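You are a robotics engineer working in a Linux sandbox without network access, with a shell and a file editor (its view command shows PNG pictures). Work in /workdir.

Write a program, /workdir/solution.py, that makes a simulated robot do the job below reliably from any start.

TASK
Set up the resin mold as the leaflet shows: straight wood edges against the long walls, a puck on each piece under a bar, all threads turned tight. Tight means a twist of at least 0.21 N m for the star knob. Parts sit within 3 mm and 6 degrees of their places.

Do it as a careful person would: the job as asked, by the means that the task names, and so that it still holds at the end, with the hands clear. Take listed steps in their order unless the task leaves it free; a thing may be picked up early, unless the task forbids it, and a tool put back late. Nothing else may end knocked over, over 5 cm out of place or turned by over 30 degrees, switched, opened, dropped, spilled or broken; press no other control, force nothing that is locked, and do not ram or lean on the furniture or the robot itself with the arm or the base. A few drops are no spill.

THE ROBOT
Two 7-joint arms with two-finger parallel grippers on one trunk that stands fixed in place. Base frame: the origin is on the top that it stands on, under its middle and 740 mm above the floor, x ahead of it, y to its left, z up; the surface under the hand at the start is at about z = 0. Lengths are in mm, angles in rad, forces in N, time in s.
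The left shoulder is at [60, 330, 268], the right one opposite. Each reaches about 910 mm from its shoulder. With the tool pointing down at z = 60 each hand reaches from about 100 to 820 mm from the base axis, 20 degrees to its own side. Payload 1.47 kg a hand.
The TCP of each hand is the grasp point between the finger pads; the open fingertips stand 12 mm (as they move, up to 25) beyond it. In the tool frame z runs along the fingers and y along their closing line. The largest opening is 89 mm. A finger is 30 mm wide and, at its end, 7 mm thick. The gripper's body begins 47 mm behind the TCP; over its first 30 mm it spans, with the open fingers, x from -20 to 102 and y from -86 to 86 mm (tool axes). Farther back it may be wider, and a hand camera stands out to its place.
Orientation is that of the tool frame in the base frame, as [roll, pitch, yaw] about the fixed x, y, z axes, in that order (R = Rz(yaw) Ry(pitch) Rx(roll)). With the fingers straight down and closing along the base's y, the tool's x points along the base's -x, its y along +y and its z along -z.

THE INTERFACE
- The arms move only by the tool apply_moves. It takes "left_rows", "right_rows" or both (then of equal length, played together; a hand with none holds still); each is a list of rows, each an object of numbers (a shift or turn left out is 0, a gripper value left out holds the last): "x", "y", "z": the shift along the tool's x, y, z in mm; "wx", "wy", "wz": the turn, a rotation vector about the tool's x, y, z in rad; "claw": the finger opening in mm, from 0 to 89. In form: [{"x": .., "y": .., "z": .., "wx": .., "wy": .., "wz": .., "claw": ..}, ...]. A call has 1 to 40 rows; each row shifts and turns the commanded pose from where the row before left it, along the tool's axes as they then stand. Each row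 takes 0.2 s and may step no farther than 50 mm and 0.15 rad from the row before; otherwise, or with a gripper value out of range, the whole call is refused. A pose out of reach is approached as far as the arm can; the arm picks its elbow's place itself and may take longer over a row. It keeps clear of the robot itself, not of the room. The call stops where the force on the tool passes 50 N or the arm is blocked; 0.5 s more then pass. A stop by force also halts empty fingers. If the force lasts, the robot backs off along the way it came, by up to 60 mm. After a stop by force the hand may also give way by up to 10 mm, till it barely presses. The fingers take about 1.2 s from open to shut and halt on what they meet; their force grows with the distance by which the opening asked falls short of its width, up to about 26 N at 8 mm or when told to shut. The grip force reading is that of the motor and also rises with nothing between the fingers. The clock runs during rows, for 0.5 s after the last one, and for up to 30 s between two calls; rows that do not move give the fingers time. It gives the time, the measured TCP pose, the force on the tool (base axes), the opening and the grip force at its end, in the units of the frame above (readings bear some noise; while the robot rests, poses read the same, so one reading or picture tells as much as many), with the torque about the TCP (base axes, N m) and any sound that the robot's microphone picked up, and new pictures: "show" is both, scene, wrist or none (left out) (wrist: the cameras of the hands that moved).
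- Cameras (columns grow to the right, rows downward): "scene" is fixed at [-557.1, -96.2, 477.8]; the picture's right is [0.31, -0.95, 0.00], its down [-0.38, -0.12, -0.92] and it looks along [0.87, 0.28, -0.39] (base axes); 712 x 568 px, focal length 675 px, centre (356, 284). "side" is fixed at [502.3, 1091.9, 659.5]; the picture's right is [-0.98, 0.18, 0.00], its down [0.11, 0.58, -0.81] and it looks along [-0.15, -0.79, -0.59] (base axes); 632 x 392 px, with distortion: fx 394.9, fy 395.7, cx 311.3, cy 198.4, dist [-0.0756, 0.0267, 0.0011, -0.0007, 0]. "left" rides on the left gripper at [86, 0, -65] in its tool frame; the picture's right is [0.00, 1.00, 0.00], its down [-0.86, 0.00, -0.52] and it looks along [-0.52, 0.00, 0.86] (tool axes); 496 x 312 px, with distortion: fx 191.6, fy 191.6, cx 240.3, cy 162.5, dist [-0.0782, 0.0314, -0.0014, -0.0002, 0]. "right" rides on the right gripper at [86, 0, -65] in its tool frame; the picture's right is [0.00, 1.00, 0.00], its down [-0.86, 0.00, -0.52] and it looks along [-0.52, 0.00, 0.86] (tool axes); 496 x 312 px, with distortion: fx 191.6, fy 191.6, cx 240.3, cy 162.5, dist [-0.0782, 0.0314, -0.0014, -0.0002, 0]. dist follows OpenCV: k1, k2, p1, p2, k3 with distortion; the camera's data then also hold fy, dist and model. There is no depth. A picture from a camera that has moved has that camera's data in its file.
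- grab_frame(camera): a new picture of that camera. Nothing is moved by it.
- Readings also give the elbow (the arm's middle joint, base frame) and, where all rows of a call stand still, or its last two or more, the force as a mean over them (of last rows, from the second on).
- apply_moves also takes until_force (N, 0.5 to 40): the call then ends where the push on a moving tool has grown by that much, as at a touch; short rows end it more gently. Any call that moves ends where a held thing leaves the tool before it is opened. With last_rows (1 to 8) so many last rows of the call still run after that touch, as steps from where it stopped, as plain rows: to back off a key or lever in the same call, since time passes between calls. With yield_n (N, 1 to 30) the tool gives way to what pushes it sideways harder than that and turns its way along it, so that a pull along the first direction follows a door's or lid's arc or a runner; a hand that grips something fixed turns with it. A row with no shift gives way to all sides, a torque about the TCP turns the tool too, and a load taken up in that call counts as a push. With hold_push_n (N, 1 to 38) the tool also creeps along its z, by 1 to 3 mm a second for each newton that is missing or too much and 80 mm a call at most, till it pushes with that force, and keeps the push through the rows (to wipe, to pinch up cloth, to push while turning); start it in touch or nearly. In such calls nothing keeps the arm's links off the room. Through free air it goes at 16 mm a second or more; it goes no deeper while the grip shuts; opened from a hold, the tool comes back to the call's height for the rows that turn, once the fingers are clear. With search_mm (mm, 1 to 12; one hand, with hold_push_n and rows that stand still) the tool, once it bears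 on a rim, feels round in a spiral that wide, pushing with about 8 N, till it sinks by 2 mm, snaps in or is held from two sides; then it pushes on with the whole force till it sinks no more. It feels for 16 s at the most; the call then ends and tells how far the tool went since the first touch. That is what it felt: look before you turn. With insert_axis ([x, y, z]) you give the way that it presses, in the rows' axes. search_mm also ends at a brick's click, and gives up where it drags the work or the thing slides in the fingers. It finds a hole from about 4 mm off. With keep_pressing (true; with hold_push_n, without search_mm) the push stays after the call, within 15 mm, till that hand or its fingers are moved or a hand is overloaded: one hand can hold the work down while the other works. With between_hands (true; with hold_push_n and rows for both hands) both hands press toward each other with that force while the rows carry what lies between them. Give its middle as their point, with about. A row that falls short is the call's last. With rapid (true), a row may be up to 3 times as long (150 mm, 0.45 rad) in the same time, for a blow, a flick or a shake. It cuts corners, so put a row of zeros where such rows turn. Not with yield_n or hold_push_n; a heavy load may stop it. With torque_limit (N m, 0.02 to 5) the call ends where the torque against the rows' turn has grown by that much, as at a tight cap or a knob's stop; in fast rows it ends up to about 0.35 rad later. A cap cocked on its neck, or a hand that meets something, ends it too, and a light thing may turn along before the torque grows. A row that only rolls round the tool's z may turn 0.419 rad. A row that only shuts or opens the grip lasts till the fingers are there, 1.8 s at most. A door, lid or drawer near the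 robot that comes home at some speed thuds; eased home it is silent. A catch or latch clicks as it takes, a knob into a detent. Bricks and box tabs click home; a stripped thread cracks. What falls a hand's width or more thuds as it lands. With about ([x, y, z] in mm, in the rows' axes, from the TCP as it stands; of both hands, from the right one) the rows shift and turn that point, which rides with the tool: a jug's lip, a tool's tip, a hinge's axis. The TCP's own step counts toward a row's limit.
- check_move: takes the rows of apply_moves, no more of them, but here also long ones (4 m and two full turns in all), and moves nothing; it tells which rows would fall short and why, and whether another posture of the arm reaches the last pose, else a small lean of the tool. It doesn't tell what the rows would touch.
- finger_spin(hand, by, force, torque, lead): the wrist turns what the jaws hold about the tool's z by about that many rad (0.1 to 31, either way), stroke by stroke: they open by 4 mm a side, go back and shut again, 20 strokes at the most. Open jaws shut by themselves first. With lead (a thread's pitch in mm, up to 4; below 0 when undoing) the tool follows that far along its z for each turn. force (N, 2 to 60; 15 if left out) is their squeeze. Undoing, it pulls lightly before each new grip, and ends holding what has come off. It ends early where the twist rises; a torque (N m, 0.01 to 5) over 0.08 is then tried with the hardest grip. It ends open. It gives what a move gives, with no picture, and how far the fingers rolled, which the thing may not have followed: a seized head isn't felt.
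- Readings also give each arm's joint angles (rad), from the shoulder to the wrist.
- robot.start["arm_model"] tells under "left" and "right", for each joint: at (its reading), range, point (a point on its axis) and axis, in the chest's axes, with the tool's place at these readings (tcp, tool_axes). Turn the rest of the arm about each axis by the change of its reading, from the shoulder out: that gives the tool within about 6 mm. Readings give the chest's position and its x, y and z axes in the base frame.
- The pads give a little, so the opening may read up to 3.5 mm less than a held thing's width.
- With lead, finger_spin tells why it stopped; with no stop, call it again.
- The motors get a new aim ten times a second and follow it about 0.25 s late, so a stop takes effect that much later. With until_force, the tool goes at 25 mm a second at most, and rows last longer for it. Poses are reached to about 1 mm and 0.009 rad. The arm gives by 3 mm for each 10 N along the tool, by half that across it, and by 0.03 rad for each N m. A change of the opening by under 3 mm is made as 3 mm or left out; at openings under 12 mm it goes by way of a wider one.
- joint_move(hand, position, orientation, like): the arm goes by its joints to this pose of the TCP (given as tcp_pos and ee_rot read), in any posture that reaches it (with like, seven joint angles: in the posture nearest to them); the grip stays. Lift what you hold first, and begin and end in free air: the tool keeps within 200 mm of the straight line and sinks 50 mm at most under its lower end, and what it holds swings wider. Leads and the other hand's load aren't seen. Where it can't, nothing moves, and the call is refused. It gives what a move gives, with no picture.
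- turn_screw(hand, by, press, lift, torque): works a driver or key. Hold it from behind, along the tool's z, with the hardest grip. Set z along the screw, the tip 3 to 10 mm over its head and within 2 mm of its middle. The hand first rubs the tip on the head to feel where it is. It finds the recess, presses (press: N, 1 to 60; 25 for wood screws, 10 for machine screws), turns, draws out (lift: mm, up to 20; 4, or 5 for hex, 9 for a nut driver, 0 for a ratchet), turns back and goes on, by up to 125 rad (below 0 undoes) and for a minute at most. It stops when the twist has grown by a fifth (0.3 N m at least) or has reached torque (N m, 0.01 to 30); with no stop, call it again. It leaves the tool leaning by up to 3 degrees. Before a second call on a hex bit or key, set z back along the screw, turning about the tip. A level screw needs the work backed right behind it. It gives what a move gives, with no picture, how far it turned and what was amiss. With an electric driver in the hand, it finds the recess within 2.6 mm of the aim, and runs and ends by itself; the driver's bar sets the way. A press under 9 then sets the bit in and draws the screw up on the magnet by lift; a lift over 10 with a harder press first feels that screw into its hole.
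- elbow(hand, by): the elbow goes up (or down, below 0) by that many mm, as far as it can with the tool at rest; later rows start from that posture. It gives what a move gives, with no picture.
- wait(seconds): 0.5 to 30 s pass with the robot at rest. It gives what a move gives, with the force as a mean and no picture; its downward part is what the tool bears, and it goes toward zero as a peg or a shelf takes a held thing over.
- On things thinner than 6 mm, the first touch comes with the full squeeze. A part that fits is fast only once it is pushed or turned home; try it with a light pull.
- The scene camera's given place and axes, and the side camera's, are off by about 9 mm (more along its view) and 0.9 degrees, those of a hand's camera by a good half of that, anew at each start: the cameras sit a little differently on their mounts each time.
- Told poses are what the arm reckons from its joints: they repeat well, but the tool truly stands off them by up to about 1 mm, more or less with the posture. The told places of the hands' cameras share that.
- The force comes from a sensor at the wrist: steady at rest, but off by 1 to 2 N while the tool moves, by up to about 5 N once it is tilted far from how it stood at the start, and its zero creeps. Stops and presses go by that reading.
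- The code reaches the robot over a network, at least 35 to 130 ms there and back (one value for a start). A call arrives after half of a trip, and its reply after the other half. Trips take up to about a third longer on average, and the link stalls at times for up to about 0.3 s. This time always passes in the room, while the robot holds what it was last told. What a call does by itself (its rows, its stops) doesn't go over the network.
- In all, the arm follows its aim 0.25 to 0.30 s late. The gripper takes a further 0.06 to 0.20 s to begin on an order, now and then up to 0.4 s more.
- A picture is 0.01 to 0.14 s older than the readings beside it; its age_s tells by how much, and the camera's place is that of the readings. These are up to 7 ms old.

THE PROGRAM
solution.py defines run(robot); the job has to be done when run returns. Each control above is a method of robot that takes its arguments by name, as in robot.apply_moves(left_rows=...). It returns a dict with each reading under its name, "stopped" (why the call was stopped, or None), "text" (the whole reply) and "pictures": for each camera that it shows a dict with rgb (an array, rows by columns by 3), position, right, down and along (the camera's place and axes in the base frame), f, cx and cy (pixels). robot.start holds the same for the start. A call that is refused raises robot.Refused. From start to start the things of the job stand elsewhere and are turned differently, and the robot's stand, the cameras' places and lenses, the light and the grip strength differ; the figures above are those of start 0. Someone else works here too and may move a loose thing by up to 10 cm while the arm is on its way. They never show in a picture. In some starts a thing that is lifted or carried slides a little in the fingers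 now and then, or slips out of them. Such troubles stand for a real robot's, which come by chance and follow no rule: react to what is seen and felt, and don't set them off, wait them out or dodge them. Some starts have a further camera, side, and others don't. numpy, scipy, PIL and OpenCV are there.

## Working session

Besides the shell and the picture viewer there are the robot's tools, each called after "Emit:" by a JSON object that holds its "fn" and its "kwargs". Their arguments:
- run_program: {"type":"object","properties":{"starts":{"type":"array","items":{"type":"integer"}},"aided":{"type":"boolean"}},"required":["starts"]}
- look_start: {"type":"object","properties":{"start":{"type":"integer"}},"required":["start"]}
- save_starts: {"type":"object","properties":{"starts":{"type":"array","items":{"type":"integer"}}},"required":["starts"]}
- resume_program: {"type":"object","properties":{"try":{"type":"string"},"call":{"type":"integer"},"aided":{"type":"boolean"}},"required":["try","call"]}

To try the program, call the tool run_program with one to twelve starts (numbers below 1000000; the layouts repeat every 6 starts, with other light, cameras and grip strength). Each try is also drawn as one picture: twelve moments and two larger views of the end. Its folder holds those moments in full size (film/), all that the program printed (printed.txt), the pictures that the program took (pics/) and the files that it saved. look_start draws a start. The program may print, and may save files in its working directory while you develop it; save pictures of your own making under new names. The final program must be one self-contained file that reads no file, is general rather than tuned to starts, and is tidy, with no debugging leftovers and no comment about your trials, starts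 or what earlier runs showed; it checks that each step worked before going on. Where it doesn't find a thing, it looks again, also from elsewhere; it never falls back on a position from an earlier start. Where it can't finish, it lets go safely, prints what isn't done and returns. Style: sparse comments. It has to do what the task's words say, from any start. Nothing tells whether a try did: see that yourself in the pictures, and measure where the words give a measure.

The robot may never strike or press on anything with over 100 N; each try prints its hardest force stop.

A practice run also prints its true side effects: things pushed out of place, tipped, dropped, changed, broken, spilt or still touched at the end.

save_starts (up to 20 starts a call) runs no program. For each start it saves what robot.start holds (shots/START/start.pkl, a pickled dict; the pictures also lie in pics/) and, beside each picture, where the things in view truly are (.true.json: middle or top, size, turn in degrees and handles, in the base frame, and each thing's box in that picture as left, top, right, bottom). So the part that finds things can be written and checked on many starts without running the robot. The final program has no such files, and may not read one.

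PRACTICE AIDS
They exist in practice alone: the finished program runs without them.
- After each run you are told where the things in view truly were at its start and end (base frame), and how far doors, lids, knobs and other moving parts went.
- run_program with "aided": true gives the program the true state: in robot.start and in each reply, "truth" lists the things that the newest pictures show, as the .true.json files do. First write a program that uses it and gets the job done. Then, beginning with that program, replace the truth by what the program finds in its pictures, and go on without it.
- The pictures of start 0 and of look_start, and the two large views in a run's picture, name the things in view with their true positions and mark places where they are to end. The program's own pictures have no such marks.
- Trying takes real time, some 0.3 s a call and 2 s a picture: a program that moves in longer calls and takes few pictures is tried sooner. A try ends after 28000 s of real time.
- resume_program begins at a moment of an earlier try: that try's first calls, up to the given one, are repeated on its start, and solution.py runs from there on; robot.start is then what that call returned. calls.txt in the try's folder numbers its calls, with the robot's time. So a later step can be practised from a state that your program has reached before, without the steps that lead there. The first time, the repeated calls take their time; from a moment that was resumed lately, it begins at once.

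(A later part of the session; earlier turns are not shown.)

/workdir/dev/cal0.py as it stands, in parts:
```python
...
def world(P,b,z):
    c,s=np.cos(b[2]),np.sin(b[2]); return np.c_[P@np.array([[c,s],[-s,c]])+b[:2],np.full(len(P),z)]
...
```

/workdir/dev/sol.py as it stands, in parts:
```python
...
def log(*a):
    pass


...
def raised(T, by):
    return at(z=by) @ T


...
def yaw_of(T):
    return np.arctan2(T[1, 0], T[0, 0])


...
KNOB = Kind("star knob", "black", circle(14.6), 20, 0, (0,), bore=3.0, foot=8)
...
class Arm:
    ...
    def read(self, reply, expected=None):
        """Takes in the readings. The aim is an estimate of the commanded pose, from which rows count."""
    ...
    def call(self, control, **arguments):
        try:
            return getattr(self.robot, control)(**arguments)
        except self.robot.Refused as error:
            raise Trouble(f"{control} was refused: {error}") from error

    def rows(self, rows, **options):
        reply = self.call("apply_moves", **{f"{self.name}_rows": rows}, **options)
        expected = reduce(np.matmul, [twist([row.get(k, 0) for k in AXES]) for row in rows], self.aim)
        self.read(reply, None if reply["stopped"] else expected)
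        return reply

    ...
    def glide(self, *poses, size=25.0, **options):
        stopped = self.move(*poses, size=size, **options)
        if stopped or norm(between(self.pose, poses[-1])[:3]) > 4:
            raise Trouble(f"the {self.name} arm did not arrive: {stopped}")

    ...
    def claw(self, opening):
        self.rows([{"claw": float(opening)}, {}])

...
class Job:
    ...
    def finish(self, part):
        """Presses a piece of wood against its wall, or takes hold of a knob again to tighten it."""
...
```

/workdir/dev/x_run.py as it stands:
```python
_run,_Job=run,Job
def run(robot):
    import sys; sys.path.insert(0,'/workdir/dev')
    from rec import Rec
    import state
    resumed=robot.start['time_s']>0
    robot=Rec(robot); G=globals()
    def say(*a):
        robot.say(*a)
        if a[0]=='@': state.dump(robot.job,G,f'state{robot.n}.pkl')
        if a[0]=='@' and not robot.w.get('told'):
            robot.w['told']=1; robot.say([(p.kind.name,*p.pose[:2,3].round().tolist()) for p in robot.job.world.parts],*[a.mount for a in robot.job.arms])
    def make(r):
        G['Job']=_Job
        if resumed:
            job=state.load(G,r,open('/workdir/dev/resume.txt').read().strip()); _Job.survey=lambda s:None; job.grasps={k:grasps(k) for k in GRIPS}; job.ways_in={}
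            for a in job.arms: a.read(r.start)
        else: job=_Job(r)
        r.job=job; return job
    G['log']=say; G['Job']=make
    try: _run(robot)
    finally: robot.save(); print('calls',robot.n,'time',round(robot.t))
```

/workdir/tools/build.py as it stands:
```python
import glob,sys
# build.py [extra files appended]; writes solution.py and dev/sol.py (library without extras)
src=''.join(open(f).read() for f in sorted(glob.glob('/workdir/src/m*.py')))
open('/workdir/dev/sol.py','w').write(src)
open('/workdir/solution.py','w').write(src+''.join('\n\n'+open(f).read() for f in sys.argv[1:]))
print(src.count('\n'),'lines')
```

```bash
cd /workdir; grep -c -i "crack" runs/020_start3/trace.txt runs/030*/trace.txt; cat dev/rec.py; cat tools/pics.py; ls runs/030_start75 | grep state | sort -V | tail -3; python tools/pics.py runs/030_start75 2 2 125 126 127 128 2>&1 | tail -2; cat src/m1_geo.py
```

```text
runs/020_start3/trace.txt:0
runs/030_start74/trace.txt:0
runs/030_start75/trace.txt:0
runs/030_start76/trace.txt:0
runs/030_start77/trace.txt:0
runs/030_start78/trace.txt:0
runs/030_start79/trace.txt:0
import pickle, time, traceback
class Rec:
    """Dev wrapper: logs calls, keeps pictures."""
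    def __init__(s, robot):
        s._r=robot; s.Refused=robot.Refused; s.start=dict(robot.start); s.log=[]; s.pics=[]; s.w={}; s.n=0
        if 'arm_model' not in s.start: s.start['arm_model']=pickle.load(open('/workdir/shots/0/start.pkl','rb'))['arm_model']
        s.t=s.start['time_s']; s.note(s.start); s.f=open('trace.txt','w')
    job=None; g=None
    def say(s,*a):
        import numpy as np
        def f(x):
            if isinstance(x,np.ndarray):
                if x.shape==(6,): return '['+' '.join(f'{v:.1f}' for v in x[:3])+'|'+' '.join(f'{v*1e3:.0f}' for v in x[3:])+']'
                return '['+' '.join(f'{v:.4g}' for v in x.round(2).ravel())+']'
            return f'{x:.2f}' if isinstance(x,float) else str(x)
        s.g=s.g or open('log.txt','w')
        print(f'c{s.n} p{len(s.pics)-1}',*map(f,a),file=s.g,flush=True)
    def ctx(s):
        j=s.job
        if j is None: return None
        return dict(mount={a.name:a.mount.copy() for a in j.arms},green={a.name:a.green.copy() for a in j.arms},held={a.name:a.held and (a.held.kind.name,a.in_hand.copy()) for a in j.arms},
                    base=j.world.base,parts=[(p.kind.name,p.pose.copy(),p.slot) for p in j.world.parts],call=s.n+1,stack=[f.name for f in traceback.extract_stack()[-10:-4]])
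    def note(s,r):
        s.t=r.get('time_s',s.t)
        for h in ('left','right'):
            if h+'_gripper_width' in r: s.w[h]=r[h+'_gripper_width']
            if h in (r.get('pictures') or {}): s.pics.append((h,r['pictures'][h],s.w.get(h,89),s.t,s.ctx()))
        if r.get('truth'): s.truth=r['truth']
    def __getattr__(s,name):
        def call(**k):
            t=time.time()
            try: r=getattr(s._r,name)(**k)
            except s.Refused as e:
                s.n+=1; print(s.n,'REFUSED',name,{a:b for a,b in k.items() if 'rows' not in a},e,file=s.f,flush=True); raise
            s.note(r); s.n+=1; s.last=r
            h=k.get('hand') or k.get('camera') or ('left' if 'left_rows' in k else 'right' if 'right_rows' in k else '')
            opt={a:(len(b) if 'rows' in a and isinstance(b,list) else b) for a,b in k.items() if a not in('hand','position','orientation','like','camera')}
            line=f"{s.n} t={s.t:.1f} {name} {h} {opt} real={time.time()-t:.1f}"
            if h and h+'_tcp_pos' in r: line+=f" p={r[h+'_tcp_pos']} F={r[h+'_wrist_force']} T={r[h+'_torque']} w={r[h+'_gripper_width']} g={r[h+'_finger_force']} q={[round(v,2) for v in r[h+'_joint angles']]}"
            if 'like' in k: line+=f" like={[round(v,2) for v in k['like']]}"
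            if r.get('stopped'): line+=f" STOP {r['stopped']}"
            if 'leant' in r.get('text','') or 'short' in r.get('text','') or name in('finger_spin',) or 'search_mm' in k or 'sound' in r.get('text','') or 'heard' in r.get('text',''): line+=' TEXT '+' | '.join(l for l in r['text'].splitlines() if not l.startswith(('left_','right_','chest','time_s')))
            print(line,file=s.f,flush=True)
            return r
        return call
    def save(s): pickle.dump(s.pics,open('pics.pkl','wb'))
import sys,pickle,cv2,numpy as np
# pics.py run cols scale idx... -> view/a.png
run,cols,sc=sys.argv[1],int(sys.argv[2]),float(sys.argv[3])
import glob
P=pickle.load(open(glob.glob(f'/workdir/runs/{run}*/pics.pkl')[0],'rb'))
idx=[]
for a in sys.argv[4:]: idx+=list(range(len(P))[slice(*[int(x) if x else None for x in a.split(':')])]) if ':' in a else [int(a)%len(P)]
ims=[]
for i in idx:
    im=cv2.resize(np.uint8(P[i][1]['rgb']),None,fx=sc,fy=sc,interpolation=cv2.INTER_CUBIC if sc>1 else cv2.INTER_AREA); cv2.putText(im,f'{i} {P[i][0]} t{P[i][3]:.0f}',(4,14),0,.45,(255,255,0),1); ims.append(im)
ims+=[0*ims[0]]*(-len(ims)%cols)
cv2.imwrite('/workdir/view/a.png',np.vstack([np.hstack(ims[i:i+cols]) for i in range(0,len(ims),cols)])[...,::-1])
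state444.pkl
state481.pkl
state521.pkl
                       ~~~~~~~~~~~~~~~~~~~~~~~~~~~~~~~~~~~~~~~~~~~^^^
IndexError: list index out of range
"""Sets up the resin mold: walls, wood, pucks, bars and star knobs. Lengths in mm."""
import itertools
from collections import Counter
from contextlib import contextmanager
from functools import reduce

import cv2
import numpy as np
from scipy import ndimage
from scipy.sparse.csgraph import dijkstra
from scipy.spatial.transform import Rotation as Rot


class Trouble(Exception):
    """A step did not work out and may be tried again."""


def log(*a):
    pass


# ---------------------------------------------------------------- geometry

X, Y, Z = np.eye(3)


def norm(v):
    return np.sqrt(np.einsum("...i,...i", v, v))


def unit(v):
    return v / np.maximum(norm(v), 1e-9)[..., None]


def rz(a):
    c, s, o = np.cos(a), np.sin(a), np.zeros_like(a, float)
    return np.stack([c, -s, o, s, c, o, o, o, o + 1], -1).reshape(np.shape(a) + (3, 3))


def ry(a):
    c, s, o = np.cos(a), np.sin(a), np.zeros_like(a, float)
    return np.stack([c, o, s, o, o + 1, o, -s, o, c], -1).reshape(np.shape(a) + (3, 3))


def frame(R, p=(0, 0, 0)):
    T = np.eye(4)
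    T[:3, :3], T[:3, 3] = R, p
    return T


def at(x=0.0, y=0.0, z=0.0, yaw=0.0):
    return frame(rz(yaw), (x, y, z))


def raised(T, by):
    return at(z=by) @ T


def above(T, by):
    """A tool pose drawn upward, square to its fingers' closing line."""
    return at(*by * unit(Z - T[2, 1] * T[:3, 1])) @ T


def twist(v):
    return frame(Rot.from_rotvec(v[3:]).as_matrix(), v[:3])


def inv(T):
    return frame(T[:3, :3].T, -T[:3, :3].T @ T[:3, 3])


def apply(T, P):
    return P @ T[:3, :3].T + T[:3, 3]


def between(A, B):
    D = inv(A) @ B
    return np.r_[D[:3, 3], Rot.from_matrix(D[:3, :3]).as_rotvec()]


def yaw_of(T):
    return np.arctan2(T[1, 0], T[0, 0])


def upright(T):
    return T[2, 2] > 0.7


def lifted(P, z):
    return np.concatenate([P, np.full(P.shape[:-1] + (1,), float(z))], -1)


def beyond(*excess):
    """Signed distance from a solid, given how far points lie outside it in each direction."""
    return np.sqrt(sum(np.maximum(d, 0) ** 2 for d in excess)) + np.minimum(reduce(np.maximum, excess), 0)


def box_distance(P, half, height):
    return beyond(abs(P[..., 0]) - half[0], abs(P[..., 1]) - half[1], abs(P[..., 2] - height / 2) - height / 2)


def post_distance(P, x, y, radius, top):
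    return beyond(np.sqrt((P[..., 0] - x) ** 2 + (P[..., 1] - y) ** 2) - radius, P[..., 2] - top)


def ball_gaps(C, r, D, s):
    """Clearance of each ball (C, r) from the balls (D, s), for many postures."""
    square = norm(C)[:, None] ** 2 + norm(D)[..., None] ** 2 - 2 * D @ C.swapaxes(1, 2)
    return (np.sqrt(abs(square)) - s[:, None]).min(1) - r


def densest(P, radius):
    """The points about the place where they lie thickest."""
    near = norm(P[::1 + len(P) // 200, None] - P) < radius
    return P[near[near.sum(1).argmax()]] if len(P) else P


def grid(low, high, cell):
    return np.stack(np.meshgrid(*[np.arange(a, b, cell) for a, b in zip(low, high)], indexing="ij"), -1)


def rectangle(length, width):
    return np.array([[-1, -1], [1, -1], [1, 1], [-1, 1]]) * [length / 2, width / 2]


def circle(radius, count=24):
    a = np.linspace(0, 2 * np.pi, count, endpoint=False)
    return radius * np.c_[np.cos(a), np.sin(a)]


def rim(polygon, step):
    """Points along a counterclockwise polygon and their outward normals."""
    points, normals = [], []
    for a, b in zip(polygon, np.roll(polygon, -1, 0)):
        count = max(1, int(norm(b - a) / step))
        for t in (np.arange(count) + 1) / (count + 1):
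            points.append(a + t * (b - a))
            normals.append(unit(b - a)[::-1] * [1, -1])
    return np.array(points), np.array(normals)


def subdivided(points, step):
    runs = [np.linspace(a, b, 1 + int(norm(b - a) / step), endpoint=False) for a, b in zip(points, points[1:])]
    return np.vstack([*runs, points[-1]])


def surface(outline, sections):
    """Points all over a solid, and their outward normals scaled by the area that each stands for.

    Each section scales the outline in x and y and lifts it to a height.
    """
    size = np.r_[abs(outline).max(0), 1]
    step = np.clip(size[0] / 20, 2.5, 5)
    ring = lifted(subdivided(np.r_[outline, outline[:1]], step), 1)
    mesh = subdivided(np.array(sections) * size, 0.8 * step)[:, None] / size * ring
    a, b, c, d = mesh[:-1, :-1], mesh[:-1, 1:], mesh[1:, 1:], mesh[1:, :-1]
    points, facets = (a + b + c + d).reshape(-1, 3) / 4, np.cross(c - a, d - b).reshape(-1, 3) / 2
    order = np.random.default_rng(0).permutation(np.nonzero(norm(facets) > 0.01)[0])
    return points[order], facets[order]


# ---------------------------------------------------------------- the kit

class Kind:
    def __init__(self, name, colour, outline, height, ways, holes=(), bore=3.6, foot=0, bevel=0.0):
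        self.name, self.colour, self.outline, self.height, self.bevel = name, colour, outline, height, bevel
        self.ways = ways  # orientations that look alike; 0 for round parts
        self.foot = foot  # height at which the outline begins
        self.half = abs(outline).max(0)
        self.points, self.normals = rim(outline, 2 if self.half[1] < 30 else 3)
        self.bores = np.array([p + (x, 0) for x in holes for p in circle(bore, 16)]).reshape(-1, 2)
        self.bore_normals = np.tile(-circle(1, 16), (len(holes), 1))
        cells = grid(0.8 - self.half, self.half, 1.5 if self.half[1] < 30 else 10).reshape(-1, 2)
        depth, turned = (np.array([cv2.pointPolygonTest(np.float32(outline), p, True) for p in (s * cells).tolist()])
                         for s in (1, -1))
        self.inside = cells[depth > 2]
        self.notches = cells[(depth < -1) & (turned > 1.5)]
        self.centre = height / 2 * Z
        hub = [(0.55, 0, 0), (0.55, 0.55, 0), (0.55, 0.55, foot)] if foot else [(1, 0, 0)]
        self.skin, self.facets = surface(outline, hub + [(1, 1, foot), (1, 1, height), (1, 0, height)])
        self.reversible = not foot and np.allclose(*[np.sort(s * outline[:, 0] + 1e3 * outline[:, 1]) for s in (1, -1)])
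        sides = [Z, X, Y] if ways else [Z, X]
        # The sides that can be up when it rests.
        self.sides = sides if self.reversible else sides + ([-Z, unit(1.15 * X + Z)] if foot else [-Z, -X, -Y])

    def turns(self, flips=False):
        """The turns that leave the part looking the same; on request also those that turn it over."""
        count = self.ways or 12
        turns = [at(yaw=2 * np.pi * i / count) for i in range(count)]
        return turns + [T @ frame(ry(np.pi), 2 * self.centre) for T in turns if flips and self.reversible]

    def rest(self, up):
        """The pose in which the part rests over the origin with that side up."""
        ahead = unit(Z - up[2] * up) if up[0] else X
        R = np.array([ahead, np.cross(up, ahead), up])
        return frame(R, -R @ self.centre - ((self.skin - self.centre) @ up).min() * Z)

    def span(self, T):
        """How low and how high the part reaches in that pose."""
        extent = abs(T[2, :3]) @ np.r_[self.half, self.height / 2]
        return apply(T, self.centre)[2] + np.array([-extent, extent])

    def distance(self, P):
        if self.ways:
            return box_distance(P, self.half, self.height)
        return beyond(norm(P[..., :2]) - self.half[0], abs(P[..., 2] - self.height / 2) - self.height / 2)


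def grooved_wall():
    notches = [[(x + 6.5, 10), (x + 6.5, 5), (x - 6.5, 5), (x - 6.5, 10)] for x in (112, 0, -112)]
    return np.array([(-128, -10), (128, -10), (128, 10), *sum(notches, []), (-128, 10)], float)


def live_edge(widths):
    x = np.r_[-49, np.arange(-45, 46, 5), 49]
    y = np.r_[widths[0], widths, widths[-1]] - 20.5
    return np.array([(-49, -20.5), (49, -20.5), *zip(x[::-1], y[::-1])])


BASE = Kind("base", "white", rectangle(280, 180), 14.5, 2)
LONG = Kind("long wall", "blue", grooved_wall(), 40, 1, (-56, 56))
CROSS = Kind("cross wall", "blue", rectangle(124, 12), 40, 2)
WALNUT = Kind("walnut piece", "brown", live_edge(
    [31.4, 30.4, 30.3, 31, 31.8, 32.2, 32.3, 32.7, 34, 36.6, 39.2, 40.4, 40.5, 39.9, 39.2, 39, 39, 38.1, 36.5]), 24, 1)
MAPLE = Kind("maple piece", "tan", live_edge(
    [32.8, 34, 36, 38.5, 40.4, 40.8, 40.5, 39.6, 39.2, 39.2, 38.8, 37.4, 35.5, 33, 31.4, 30.6, 31.2, 31.8, 32.4]), 24, 1)
PUCK = Kind("puck", "red", circle(12.5), 16, 0, bevel=0.45)
BAR = Kind("clamp bar", "white", rectangle(168, 24), 10, 2, (-68, 68))
KNOB = Kind("star knob", "black", circle(14.6), 20, 0, (0,), bore=3.0, foot=8)
WOOD = (WALNUT, MAPLE)

STUDS = [(x, y) for x in (-56, 56) for y in (-68, 68)]
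STUD_TOP = 79

# The leaflet's steps: each kind and its places on the base, whose +y points to the leaflet.
STEPS = [
    (LONG, [at(0, 68, 15, np.pi), at(0, -68, 15)]),
    (CROSS, [at(x, 0, 15, np.pi / 2) for x in (0, -112, 112)]),
    (WALNUT, [at(x, -37.5, 15) for x in (-56, 56)]),
    (MAPLE, [at(x, 37.5, 15, np.pi) for x in (-56, 56)]),
    (PUCK, [at(x, y, 39) for x in (-56, 56) for y in (-40, 40)]),
    (BAR, [at(x, 0, 55, np.pi / 2) for x in (-56, 56)]),
    (KNOB, [at(x, y, 65) for x, y in STUDS]),
]
```

```bash
cd /workdir; python tools/pics.py 030_start75 2 2 125 126 127 128 2>&1 | tail -2; cat src/m3_vision.py
```

```text
# ---------------------------------------------------------------- pictures

class View:
    """A hand camera's picture, with its colours judged against the green table."""

    def __init__(self, picture, arm):
        axes = np.array([picture["right"], picture["down"], picture["along"]]).T
        self.told = frame(Rot.from_matrix(axes).as_matrix(), picture["position"])
        self.tool = self.told @ inv(CAMERA)
        self.hand, self.mount = arm.name, arm.mount
        self.lens = [picture[k] for k in ("f", "cx", "cy")] + list(picture["dist"][:4])
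        self.rgb = np.float32(picture["rgb"])
        self.clear = self.past_fingers(arm.opening)
        smooth = cv2.GaussianBlur(self.rgb, (0, 0), 0.6) + 6
        r, g, b = np.moveaxis(smooth, -1, 0)
        table = (g > 1.05 * r) & (g > 1.08 * b) & (g > 60) & (r > 0.65 * g) & (b > 0.62 * g)
        if table.mean() > 0.04:
            arm.green = np.median(smooth[table], 0)
        self.colours = colour_masks(np.log(smooth / arm.green))

    @property
    def pose(self):
        return self.told @ twist(self.mount)

    def project(self, P, pose=None):
        P = apply(inv(self.pose if pose is None else pose), P)
        f, cx, cy, k1, k2, p1, p2 = self.lens
        x, y = (np.clip(P[..., i] / np.maximum(P[..., 2], 1e-3), -5, 5) for i in (0, 1))
        r2 = x * x + y * y
        g = 1 + k1 * r2 + k2 * r2 * r2
        return np.stack([f * (x * g + 2 * p1 * x * y + p2 * (r2 + 2 * x * x)) + cx,
                         f * (y * g + 2 * p2 * x * y + p1 * (r2 + 2 * y * y)) + cy], -1)

    def past_fingers(self, opening):
        mask = np.ones(self.rgb.shape[:2], np.uint8)
        tip, y = reach_of_tips(opening), opening / 2
        for side in (1, -1):
            corners = [(x, side * (y + dy), tip + dz) for x in (-17, 17)
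                       for dy, dz in ((-2, 2), (9, 2), (-2, -45), (32, -60))]
            u = self.project(np.array(corners), CAMERA @ twist(self.mount))
            cv2.fillConvexPoly(mask, cv2.convexHull(np.int32(u.round())), 0)
        mask[:2] = mask[-2:] = mask[:, :2] = mask[:, -2:] = 0
        return mask

    def silhouette(self, P):
        mask, P = 0 * self.clear, P[apply(inv(self.pose), P)[:, 2] > 20]
        if len(P):
            hull = np.int32(cv2.convexHull(np.float32(self.project(P))).round())
            cv2.polylines(cv2.fillConvexPoly(mask, hull, 1), [hull], True, 1, 4)
        return mask

    def closeness(self, xy):
        """How well table places are seen: 1 from 300 mm right above."""
        eye = self.pose[:3, 3]
        return (300 * eye[2] / (norm(xy - eye[:2]) ** 2 + eye[2] ** 2)) ** 3

    def sees(self, P):
        return sample(self.clear, self.project(P), cv2.INTER_NEAREST) > 0

    def shows(self, colour, u):
        return sample(self.colours[colour] * self.clear, u, cv2.INTER_NEAREST)


def sample(image, u, how=cv2.INTER_LINEAR):
    flat = np.float32(u).reshape(-1, 2)
    padded = np.pad(flat, ((0, -len(flat) % 512 + 512), (0, 0))).reshape(-1, 512, 2)
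    values = cv2.remap(image, padded, None, how).reshape(-1, *image.shape[2:])
    return values[:len(flat)].reshape(u.shape[:-1] + image.shape[2:])


def colour_masks(logs):
    red, light, blue = logs[..., 0] - logs[..., 1], logs[..., 1], logs[..., 2] - logs[..., 1]
    wood = (red > 0.16) & (red < 0.68) & (red - blue > 0.15)
    grey = (red > 0.09) & (red < 0.33) & (blue > 0.04) & (blue < 0.28)
    masks = {
        "green": (red > -0.17) & (red < 0.09) & (abs(blue) < 0.11) & (light > -0.7),
        "blue": (red < -0.1) & (blue > 0.24),
        "red": red > 0.68,
        "tan": wood & (light - 3 * blue > -0.2),
        "brown": wood & (light - 3 * blue < 0.15),
        "white": grey & (light > -0.25),
        "shade": (red < 0) & (light < -0.42),
        "black": (grey & (light < -0.12)) | ((light < -0.95) & (abs(red - 0.1) < 0.22) & (abs(blue) < 0.25)),
    }
    masks["solid"] = ~masks["green"]
    return {name: np.uint8(mask) for name, mask in masks.items()}


# ---------------------------------------------------------------- fitting outlines

EDGES = ("top", "outline", "all")


def model_edges(kind, eye, edges, corners):
    """Points on the edges that show from the eye: places, outward normals, directions, and which lie inside the outline.

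    edges is "outline", "top" for the upper part of that, or "all" to add the creases within it.
    """
    facing = ((eye[:2] - kind.points) * kind.normals).sum(1) > 0
    points, low, high = kind.points - kind.bevel * kind.normals, kind.foot + kind.bevel, kind.height - kind.bevel
    near, far, cap = (high, low, kind.height) if eye[2] > low else (low, high, 0)
    groups = [(points[~facing], kind.normals[~facing], near, False), (kind.bores, kind.bore_normals, cap, True),
              (points[facing], kind.normals[facing], far, False), (points[facing], kind.normals[facing], near, True)]
    groups = [groups[2], groups[3][:3] + (False,)] if low < eye[2] < high else groups[:2 + EDGES.index(edges)]
    groups = [(lifted(p, z), lifted(n, 0), np.cross(lifted(n, 0), Z), np.full(len(p), inner)) for p, n, z, inner in groups]
    normals = unit(np.roll(kind.outline, -1, 0) - kind.outline)[:, ::-1] * [1, -1]
    facing = ((eye[:2] - kind.outline) * normals).sum(1) > 0
    ends = facing != np.roll(facing, 1)
    outward = lifted(unit(normals + np.roll(normals, 1, 0))[ends], 0)
    for z in np.arange(low + 2, high - 1, 2) if corners else ():
        groups.append((lifted(kind.outline[ends], z), outward, 0 * outward + Z, ~ends[ends]))
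    return map(np.concatenate, zip(*groups))


def edge_matches(view, kind, T, reach, edges):
    """Model points of the kind at pose T, the edges found near them, and the edges' normals."""
    P, N, along, inner = model_edges(kind, apply(inv(T), view.pose[:3, 3]), edges, not upright(T))
    u = view.project(apply(T, P))
    n = unit(view.project(apply(T, P + 0.1 * along)) - u)[:, ::-1] * [1, -1]
    n *= np.sign(((view.project(apply(T, P + 0.1 * N)) - u) * n).sum(1))[:, None]
    s = np.arange(-reach - 3, reach + 3.1, 0.5)
    line = u[:, None] + s[:, None] * n[:, None]
    profile = sample(view.rgb, line)
    step = norm(profile[:, 4:] - profile[:, :-4])
    own = view.shows(kind.colour, line)
    outside = view.shows("green", line) if kind is BASE else sample(view.clear, line, cv2.INTER_NEAREST) > own
    valid = own[:, :-10] & (outside[:, 10:] | inner[:, None])
    score = step[:, 3:-3] * valid * np.exp(-0.5 * (s[5:-5] / reach) ** 2)
    peak = score.argmax(1)[:, None] + np.arange(7)
    strength = np.take_along_axis(step, peak, 1)
    weight = np.maximum(strength - 0.4 * strength.max(1, keepdims=True), 1e-6)
    offset = (weight * s[peak + 2]).sum(1) / weight.sum(1)
    good = (score.max(1) > 10) & (abs(strength.argmax(1) - 3) <= 1)
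    return P[good], (u + offset[:, None] * n)[good], n[good]


def robust_fit(model, count, kinds, sigma, reaches, edges="outline"):
    """Fits x, with a prior about zero, so that the outlines lie on the pictures' edges.

    model(x) lists (view, camera pose, part pose). Returns x, its spread and the count of matching points.
    """
    x, sigma = np.zeros(count), np.asarray(sigma, float)
    for reach in reaches:
        matches = []
        for kind, (view, camera, T) in zip(kinds, model(x)):
            matches.append(edge_matches(view, kind, view.pose @ inv(camera) @ T, reach, edges))

        def misfit(y):
            return np.concatenate([((view.project(apply(T, P), camera) - u) * n).sum(1)
                                   for (view, camera, T), (P, u, n) in zip(model(y), matches)])

        # Blur moves all edges of an outline in or out alike; that is fitted too.
        r0 = misfit(x)
        blur = 0.3 * np.repeat(np.eye(len(matches)), [len(m[0]) for m in matches], 0)
        J = np.c_[np.stack([(misfit(x + 1e-3 * d) - r0) * 1e3 for d in np.diag(sigma)], 1), blur]
        dx, prior = np.zeros((2, J.shape[1]))
        prior[:count] = x / np.maximum(sigma, 1e-9)
        for scale in np.geomspace(reach, max(0.4, reach / 5), 6):
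            w = 1 / (1 + ((r0 + J @ dx) / scale) ** 2) ** 2
            H = (J.T * w) @ J + np.eye(len(dx))
            dx = -np.linalg.solve(H, (J.T * w) @ r0 + prior)
        x = x + dx[:count] * sigma
    return x, np.sqrt(np.diag(np.linalg.inv(H)))[:count] * sigma, int((abs(r0 + J @ dx) < 0.8).sum())


def fit_pose(views, kind, T, sigma, reaches, edges="outline", axes=None):
    """Refines the pose T; sigma says how far it may shift and turn along its own axes, or along those given.

    Returns the pose and the count of matching points.
    """
    axes = T if axes is None else axes
    local, slack = inv(axes) @ T, np.full(3 * len(views), 0.5 * (len(views) > 1))

    def model(y):
        shifts = y[6:].reshape(-1, 3) if slack.any() else np.zeros((1, 3))
        return [(v, at(*shift) @ v.pose, axes @ twist(y[:6]) @ local) for v, shift in zip(views, shifts)]

    sigma = np.r_[sigma, slack[slack > 0]]
    x, _, count = robust_fit(model, len(sigma), [kind] * len(views), sigma, reaches, edges)
    return axes @ twist(x[:6]) @ local, count


def slide_pose(views, kind, T, reaches):
    """Refines where on the table a part lies."""
    axes = at(*apply(T, kind.centre), yaw_of(T))
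    turn = 0.04 * bool(kind.ways or not upright(T))
    return fit_pose(views, kind, T, [3, 3, 0, 0, 0, turn], reaches, axes=axes)


def calibrate(views, base, arms):
    """Finds how each camera sits on its hand, and the base's pose, from the base's outline."""
    first = {arm.name: 3 + 6 * i for i, arm in enumerate(arms)}
    old = np.concatenate([np.zeros(3)] + [arm.mount for arm in arms])

    def model(y):
        T = base @ at(y[0], y[1], 0, y[2])
        return [(v, v.told @ twist((old + y)[first[v.hand]:][:6]), T) for v in views]

    sigma = [10, 10, 0.05] + [6, 6, 10, 0.012, 0.012, 0.012] * len(arms)
    x, spread, count = robust_fit(model, len(sigma), [BASE] * len(views), sigma, (12, 8, 4, 2, 2), "top")
    for arm in arms:
        arm.mount[:] = (old + x)[first[arm.name]:][:6]
    return base @ at(x[0], x[1], 0, x[2]), spread, count


# ---------------------------------------------------------------- finding parts

WORTH = np.array([1, -1, -0.2])  # of the three votes on a ballot


def evidence(views, colour, cells, heights):
    """From -1 where the table shows through, to 1 where something of that colour fills the heights."""
    pro, contra = np.zeros((2,) + cells.shape[:-1])
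    for view in views:
        weight = view.closeness(cells)
        near = weight > 0.01
        u = np.stack([view.project(lifted(cells[near], z)) for z in heights])
        empty = view.shows("green", u).max(0) | view.shows("shade", u[-1])
        pro[near] += weight[near] * (view.shows(colour, u).min(0) > empty)
        contra[near] += weight[near] * empty
    return (pro - contra) / (pro + contra + 0.01)


def stencil(polygon, yaw, cell, border):
    half = int((norm(polygon).max() + border) / cell) + 3
    image = np.zeros((8 * half + 4,) * 2, np.uint8)
    cv2.fillPoly(image, [np.int32(((polygon @ rz(yaw)[:2, :2].T)[:, ::-1] / cell + half) * 4 + 2)], 1)
    outside = cv2.distanceTransform(1 - image, cv2.DIST_L2, 3) * cell / 4
    inner, ring = (cv2.resize(np.float32(m), (2 * half + 1,) * 2, interpolation=cv2.INTER_AREA)
                   for m in (image, (outside > cell / 2) & (outside < border)))
    return inner / inner.sum() - ring / ring.sum()


def best_matches(field, stencils):
    """The best score at each cell over the stencils' turns, and that turn."""
    best, turn = np.full(field.shape, -9, np.float32), np.zeros(field.shape)
    for yaw, kernel in stencils:
        score = cv2.filter2D(np.float32(field), -1, kernel, borderType=cv2.BORDER_CONSTANT)
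        turn[score > best] = yaw
        best = np.maximum(best, score)
    return best, turn


def detect(views, kind, region, taken, colour=None):
    """Lists (score, pose) of likely parts of the kind in a region of the table, the best first.

    taken(points) tells which places are filled by known things.
    """
    cell, colour = 5 if kind is BASE else 2, colour or kind.colour
    heights = np.linspace(kind.foot + 2, kind.height - 1, 3)
    coarse = grid(*region, 5)
    likely = (evidence(views, colour, coarse, heights[2:]) > 0) & ~taken(lifted(coarse, 1))
    span = 2 * np.pi / kind.ways if kind.ways else 1e-3
    stencils = [(a, stencil(kind.outline, a, cell, 3.5 * cell)) for a in np.arange(0, span, 1.6 * cell / kind.half[0])]
    found = []
    for box in ndimage.find_objects(ndimage.label(ndimage.binary_dilation(likely, iterations=4))[0]):
        if likely[box].sum() * 25 < 0.8 * kind.half.prod():
            continue
        cells = grid(coarse[box][0, 0], coarse[box][-1, -1], cell)
        field = np.where(taken(lifted(cells, 1)), -0.5, evidence(views, colour, cells, heights))
        best, turn = best_matches(field, stencils)
        while best.max() > 0.6:
            i = np.unravel_index(best.argmax(), best.shape)
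            found.append((float(best[i]), at(*cells[i], 0, turn[i])))
            best[kind.distance(apply(inv(found[-1][1]), lifted(cells, 1))) < kind.half[1]] = -9
    return sorted(found, key=lambda f: -f[0])


def shares(view, kind, T):
    """The share of a part that is in view, and how much of that shows its colour."""
    P = apply(T, lifted(kind.inside, kind.height if upright(T) else (kind.foot + kind.height) / 2))
    seen = view.sees(P)
    return seen.mean(), view.shows(kind.colour, view.project(P)).sum() / max(seen.sum(), 1)


def right_way_round(views, kind, T):
    """T or its half turn, whichever has the notches where the pictures show them."""
    if kind.ways != 1 or not upright(T):
        return T
    vote = 0
    for view in views:
        top, gone, kept = (apply(T, lifted(P, kind.height)) for P in (kind.inside, kind.notches, -kind.notches))
        both = view.sees(gone) & view.sees(kept)
        if both.any() and view.sees(top).any():
            colour = np.median(sample(view.rgb, view.project(top[view.sees(top)])), 0)
            odd = [norm(sample(view.rgb, view.project(P[both])) - colour).clip(0, 60).sum() for P in (gone, kept)]
            vote += view.closeness(T[:2, 3]) * (odd[0] - odd[1])
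    return T if vote >= 0 else T @ at(yaw=np.pi)


def ballot(view, colour, table, known, spot):
    """Votes per pixel over the table: the colour, bare table, anything else.

    There are none where a known (colour, points) thing shows; the first of those lies beneath the others.
    """
    masks = [view.silhouette(P) for _, P in known]
    masks[0][cv2.erode(reduce(np.maximum, masks[1:]), np.ones((9, 9))) > 0] = 0
    explained = reduce(np.maximum, [mask & view.colours[shade] for mask, (shade, _) in zip(masks, known)])
    own, bare = view.colours[colour], view.colours["green"]
    votes = np.dstack([own, bare, 1 - (own | bare)]) * (view.clear & view.silhouette(table) > explained)[..., None]
    return view, cv2.GaussianBlur(np.float32(votes), (0, 0), 1.3), min(norm(view.pose[:3, 3] - lifted(spot, 0)), 300) ** 2


def tally(ballots, kind, R, C, count=None):
    """The votes within the outline of a part that is turned by each R, with its middle at each C."""
    P = (kind.skin[:count] - kind.centre) @ R.swapaxes(1, 2) + C[:, None]
    N = kind.facets[:count] @ R.swapaxes(1, 2)
    totals = []
    for view, votes, weight in ballots:
        ray = view.pose[:3, 3] - P
        area = weight * np.maximum(np.einsum("...i,...i", ray, N), 0) / norm(ray) ** 3
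        totals.append((area[:, None] @ sample(votes, view.project(P)))[:, 0])
    return np.array(totals)


def votes_for(ballots, kind, T):
    """The votes within a part's outline, as shares of what it would get on average in full view."""
    votes = tally(ballots, kind, T[None, :3, :3], apply(T, kind.centre)[None])
    return votes.mean(0)[0] * 4 / norm(kind.facets).sum()


def climb(ballots, kind, R, C, reach, level):
    """Random search for the pose that gets most votes, from the given ones on. A level part only slides and yaws."""
    rng, origin = np.random.default_rng(0), C.mean(0)
    size = np.r_[kind.half, kind.height / 2]
    lever = np.sqrt(size @ size - size ** 2)
    for step in np.geomspace(reach, 0.6 if reach < 5 else 1.5, 10 if level else 16):
        lowest = -(R[:, 2] @ (kind.skin - kind.centre).T).min(1)
        C[:, 2] = C[:, 2].clip(lowest, lowest + STUD_TOP)
        gain = tally(ballots, kind, R, C, 300 if step > 3 else 1200).sum(0) @ WORTH
        best = np.argsort(-gain * (1 - norm(C - origin) / 4000))[:6]
        pick, moves = np.resize(best, 48), rng.normal(size=(2, 48, 3)) * step * (np.arange(48) > 5)[:, None]
        if level:
            R, C = rz(moves[1, :, 2] / lever.max()) @ R[pick], C[pick] + moves[0] * (1 - Z)
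        else:
            R, C = R[pick] @ Rot.from_rotvec(moves[1] / lever).as_matrix(), C[pick] + moves[0]
    return frame(R[0], C[0] - R[0] @ kind.centre)


def search(ballots, kind, places, level, favour):
    """Votes and poses of the best fits with their middle near one of the places, with some favour for upright ones."""
    rng, views, fits = np.random.default_rng(0), [b[0] for b in ballots], []
    for up in kind.sides:
        rest = kind.rest(up)
        R, C = rz(rng.uniform(0, 2 * np.pi, 400)) @ rest[:3, :3], rng.choice(places, 400)
        if level:
            C[:, 2] = apply(rest, kind.centre)[2]
        rough = climb(ballots, kind, R, C, 12, level)
        for turn in (0,) if kind.reversible else (0, np.pi):
            R = rough[None, :3, :3] @ Rot.from_rotvec(turn * up).as_matrix()
            T = climb(ballots, kind, R, apply(rough, kind.centre)[None], 3, level)
            if level:
                T = slide_pose(views, kind, T, (3, 2, 2))[0]
            else:
                T = fit_pose(views, kind, T, [3, 3, 3, 0.1, 0.05, 0.05], (3, 2, 2), axes=T @ at(*kind.centre))[0]
            fits.append((votes_for(ballots, kind, T) @ WORTH * (1 + favour * upright(T)), T))
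    log("rests", level, np.array([f[0] for f in fits]), np.array([f[1][2, 2] for f in fits]))
    return fits


def any_pose(ballots, kind, places, was_upright, propped):
    """The likeliest pose of a part that may lie on any side, or lean on something where propped(pose) holds."""
    favour = 0.06 if was_upright else 0.003 if kind.ways else 0.02
    flat_votes, flat = max(search(ballots, kind, places, True, favour), key=lambda f: f[0])
    leaning = [f for f in search(ballots, kind, places, False, favour) if propped(f[1])]
    votes, T = max(leaning, key=lambda f: f[0], default=(0, flat))
    ends = np.array([-X, X]) * kind.half[0] * bool(kind.ways) + kind.centre
    differs = abs(np.sort(apply(T, ends)[:, 2]) - np.sort(apply(flat, ends)[:, 2])).max() > 7
    log("free", votes, flat_votes, differs)
    T = T if votes > flat_votes * (1.02 if differs else 1.12) else flat
    T = max((T @ turn for turn in kind.turns(True)), key=lambda S: S[2, 2] + 0.1 * S[2, 0])
    return T if kind.ways else T @ at(yaw=np.arctan2(T[2, 1], T[2, 0] + 1e-6))


def find_leaflet(views, base):
    """The pose of the leaflet's lower edge, with +y toward its back."""
    cells = grid(base[:2, 3] - 560, base[:2, 3] + 560, 5)
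    field = evidence(views, "white", cells, [6])
    field[BASE.distance(apply(inv(base), lifted(cells, 1))) < 8] = -1
    local = lifted(grid((-260, -260), (261, 261), 5), 0)

    def kernel(yaw):
        x, y, _ = np.moveaxis(local @ rz(yaw), -1, 0)
        sheet, front = (abs(x) < 212) & (y > 0) & (y < 16), (abs(x) < 212) & (y < 0) & (y > -16)
        flanks = (abs(abs(x) - 228) < 14) & (abs(y - 4) < 12)
        return yaw, np.float32(sheet / sheet.sum() - 0.7 * front / front.sum() - 0.3 * flanks / flanks.sum())

    yaws = yaw_of(base) + np.add.outer([0, np.pi], np.arange(-0.5, 0.5, 0.02)).ravel()
    best, turn = best_matches(field, map(kernel, yaws))
    away = ((cells - base[:2, 3]) * np.stack([-np.sin(turn), np.cos(turn)], -1)).sum(-1)
    best[(away < 70) | (away > 350)] = -9
    i = np.unravel_index(best.argmax(), best.shape)
    return at(*cells[i], 0, turn[i]) if best[i] > 1.1 else None
```

View /workdir/view/a.png

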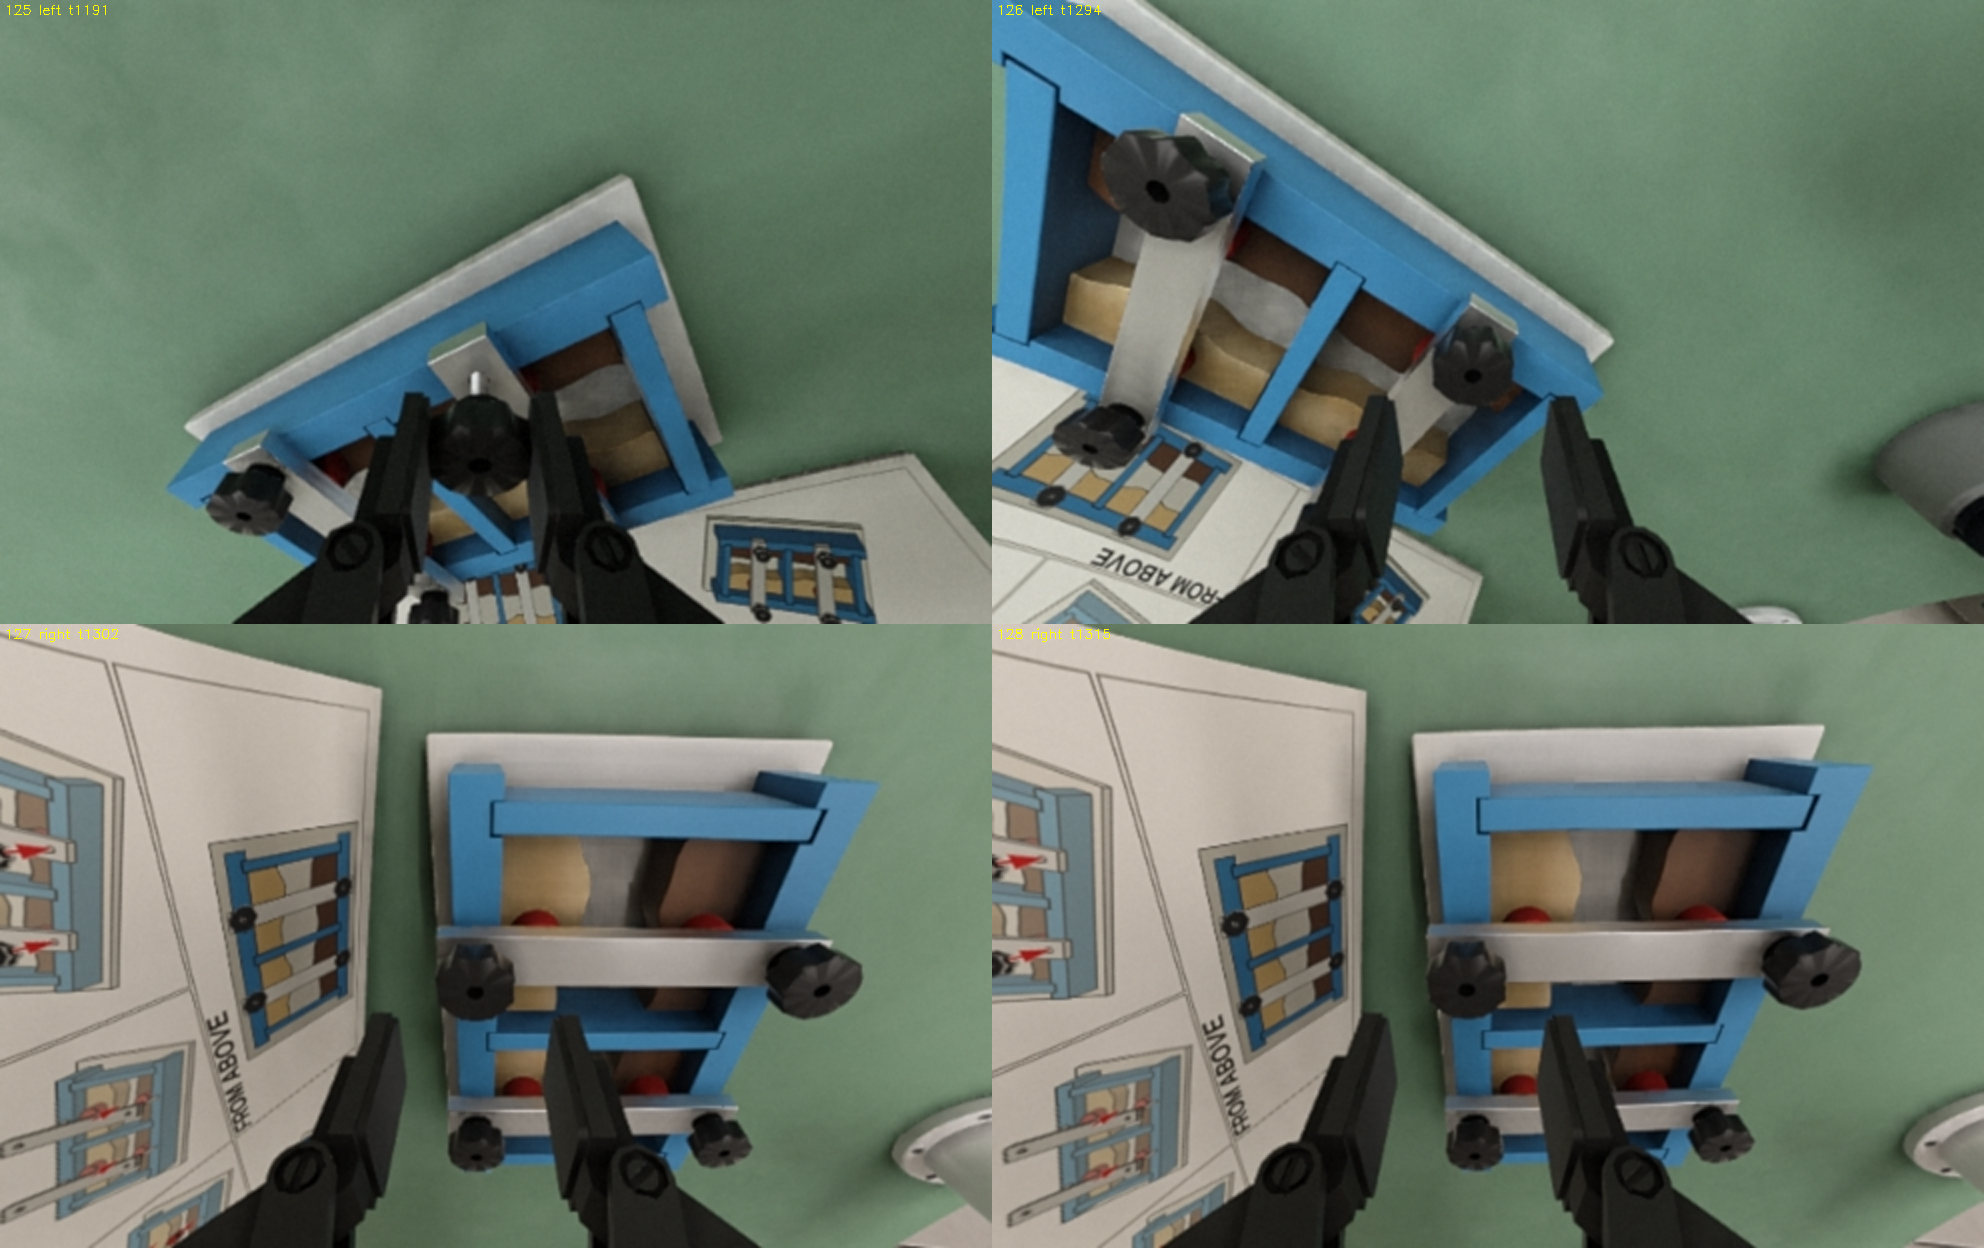

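```bash
cd /workdir; cat > dev/x_tight.py <<'E'
# practice only: measures at the end what twist each knob resists
_work=Job.work
_count=[0]
def probe(self,arm,T):
    _count[0]+=1
    arm.glide(raised(T, 30)); arm.glide(T, size=4, until_force=6)
    if _count[0]==4:
        r=arm.read(arm.call("finger_spin", hand=arm.name, by=12, torque=0.45, lead=1.0)); log('EXTRA',r['stopped'],r.get('fingers rolled'))
    tq=lambda r:r[arm.name+'_torque'][2]
    zero=np.mean([tq(arm.rows([{}])) for _ in range(4)])
    arm.claw(0); y0=yaw_of(arm.pose); flat=None; log('PROBE zero',zero)
    for i in range(90):
        v=[tq(arm.rows([{'wz':0.025 if flat is None else 0.02},{}]))-zero]
        if flat is None and arm.opening<29.9: flat=i
        if flat is not None: v+=[tq(arm.rows([{}]))-zero for _ in range(3)]
        log('PROBE',f'{(yaw_of(arm.pose)-y0+np.pi)%(2*np.pi)-np.pi:.3f}',arm.opening,f'{np.mean(v):.3f}',np.array(v))
        if flat is not None and (i>flat+22 or abs(np.mean(v))>0.55): break
    arm.claw(45)
def work(self):
    _work(self)
    Job.retighten=probe
    for part in [p for p in self.world.parts if p.kind is KNOB]: self.finish(part)
Job.work=work
E
echo -n /workdir/runs/030_start75/state521.pkl > dev/resume.txt; python tools/build.py dev/x_run.py dev/x_tight.py; tail -3 runs/030_start75/calls.txt; sed -n 519,523p runs/030_start75/calls.txt | cut -c1-150; sed -n 519,523p runs/030_start75/trace.txt | cut -c1-120
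```

```text
2105 lines
648 1412.1 s apply_moves
649 1413.0 s apply_moves
650 1414.3 s apply_moves
519 1162.1 s finger_spin
520 1163.8 s apply_moves
521 1164.7 s apply_moves
522 1168.8 s joint_move
523 1171.7 s joint_move
519 t=1162.1 finger_spin right {'by': 12, 'torque': 0.32, 'lead': 1.0} real=35.5 p=[526.1, -141.9, 95.4] F=[-1.2, -0.2, 
520 t=1163.8 apply_moves right {'right_rows': 5} real=1.2 p=[526.1, -142.1, 135.6] F=[-1.4, -0.1, 0.3] T=[0.0, -0.23, -0
521 t=1164.7 apply_moves right {'right_rows': 1, 'show': 'wrist'} real=1.0 p=[525.9, -142.2, 135.1] F=[-1.4, -0.2, 0.5] 
522 t=1168.8 joint_move right {} real=2.9 p=[361.7, -439.0, 325.4] F=[-1.3, -0.4, 0.9] T=[0.05, -0.21, -0.02] w=46.8 g=0
523 t=1171.7 joint_move left {} real=2.3 p=[388.8, -21.0, 291.9] F=[0.3, -0.4, 1.1] T=[0.03, 0.05, 0.02] w=88.7 g=0.1 q=
```

Emit:
{"fn": "resume_program", "kwargs": {"try": "030_start75", "call": 521}}

```text
start 75: the program ran to its end; ended at 1749 s after 485 calls; force stops 0; side effects: none; picture: runs/031_start75/film.png
truly, at the start (base frame, mm): mold base middle [440.0, -156.0, 40.0], turned -40.0 degrees; long wall middle [119.0, -5.0, 20.0], turned -50.0 degrees; long wall middle [159.0, 48.0, 20.0], turned -49.0 degrees; cross wall middle [271.0, 5.0, 20.0], turned 45.0 degrees; cross wall middle [267.0, 59.0, 20.0], turned 42.0 degrees; cross wall middle [159.0, 116.0, 20.0], turned 50.0 degrees; walnut piece middle [432.0, -466.0, 12.0], turned -46.0 degrees; red puck middle [804.0, -346.0, 8.0], turned -61.0 degrees; walnut piece middle [616.0, -542.0, 12.0], turned -7.0 degrees; red puck middle [785.0, -500.0, 8.0], turned -17.0 degrees; maple piece middle [563.0, -375.0, 12.0], turned -45.0 degrees; red puck middle [730.0, -431.0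, 8.0], turned -10.0 degrees; maple piece middle [664.0, -462.0, 12.0], turned -49.0 degrees; red puck middle [868.0, -420.0, 8.0], turned -33.0 degrees; clamp bar middle [647.0, -344.0, 5.0], turned 35.0 degrees; clamp bar middle [691.0, -285.0, 5.0], turned 48.0 degrees
truly, at the end (base frame, mm): mold base middle [440.0, -157.0, 40.0], turned -42.0 degrees; long wall middle [394.0, -207.0, 35.0], turned -42.0 degrees; long wall middle [486.0, -106.0, 35.0], turned 138.0 degrees; cross wall middle [523.0, -232.0, 35.0], turned -42.0 degrees; cross wall middle [440.0, -157.0, 35.0], turned -42.0 degrees; cross wall middle [357.0, -81.0, 35.0], turned 138.0 degrees; walnut piece middle [374.0, -147.0, 27.0], turned -42.0 degrees; red puck middle [425.0, -90.0, 47.0], turned -13.0 degrees; walnut piece middle [457.0, -223.0, 27.0], turned -42.0 degrees; red puck middle [454.0, -224.0, 47.0], turned -149.0 degrees; maple piece middle [424.0, -92.0, 27.0], turned 138.0 degrees; red puck middle [509.0, -165.0, 47.0], turned 38.0 degrees; maple piece middle [508.0, -167.0, 27.0], turned 138.0 degrees; red puck middle [372.0, -148.0, 47.0], turned -165.0 degrees; clamp bar middle [399.0, -119.0, 60.0], turned 138.0 degrees; clamp bar middle [482.0, -194.0, 60.0], turned 138.0 degrees
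The mold is set up.
calls 485 time 1749
```

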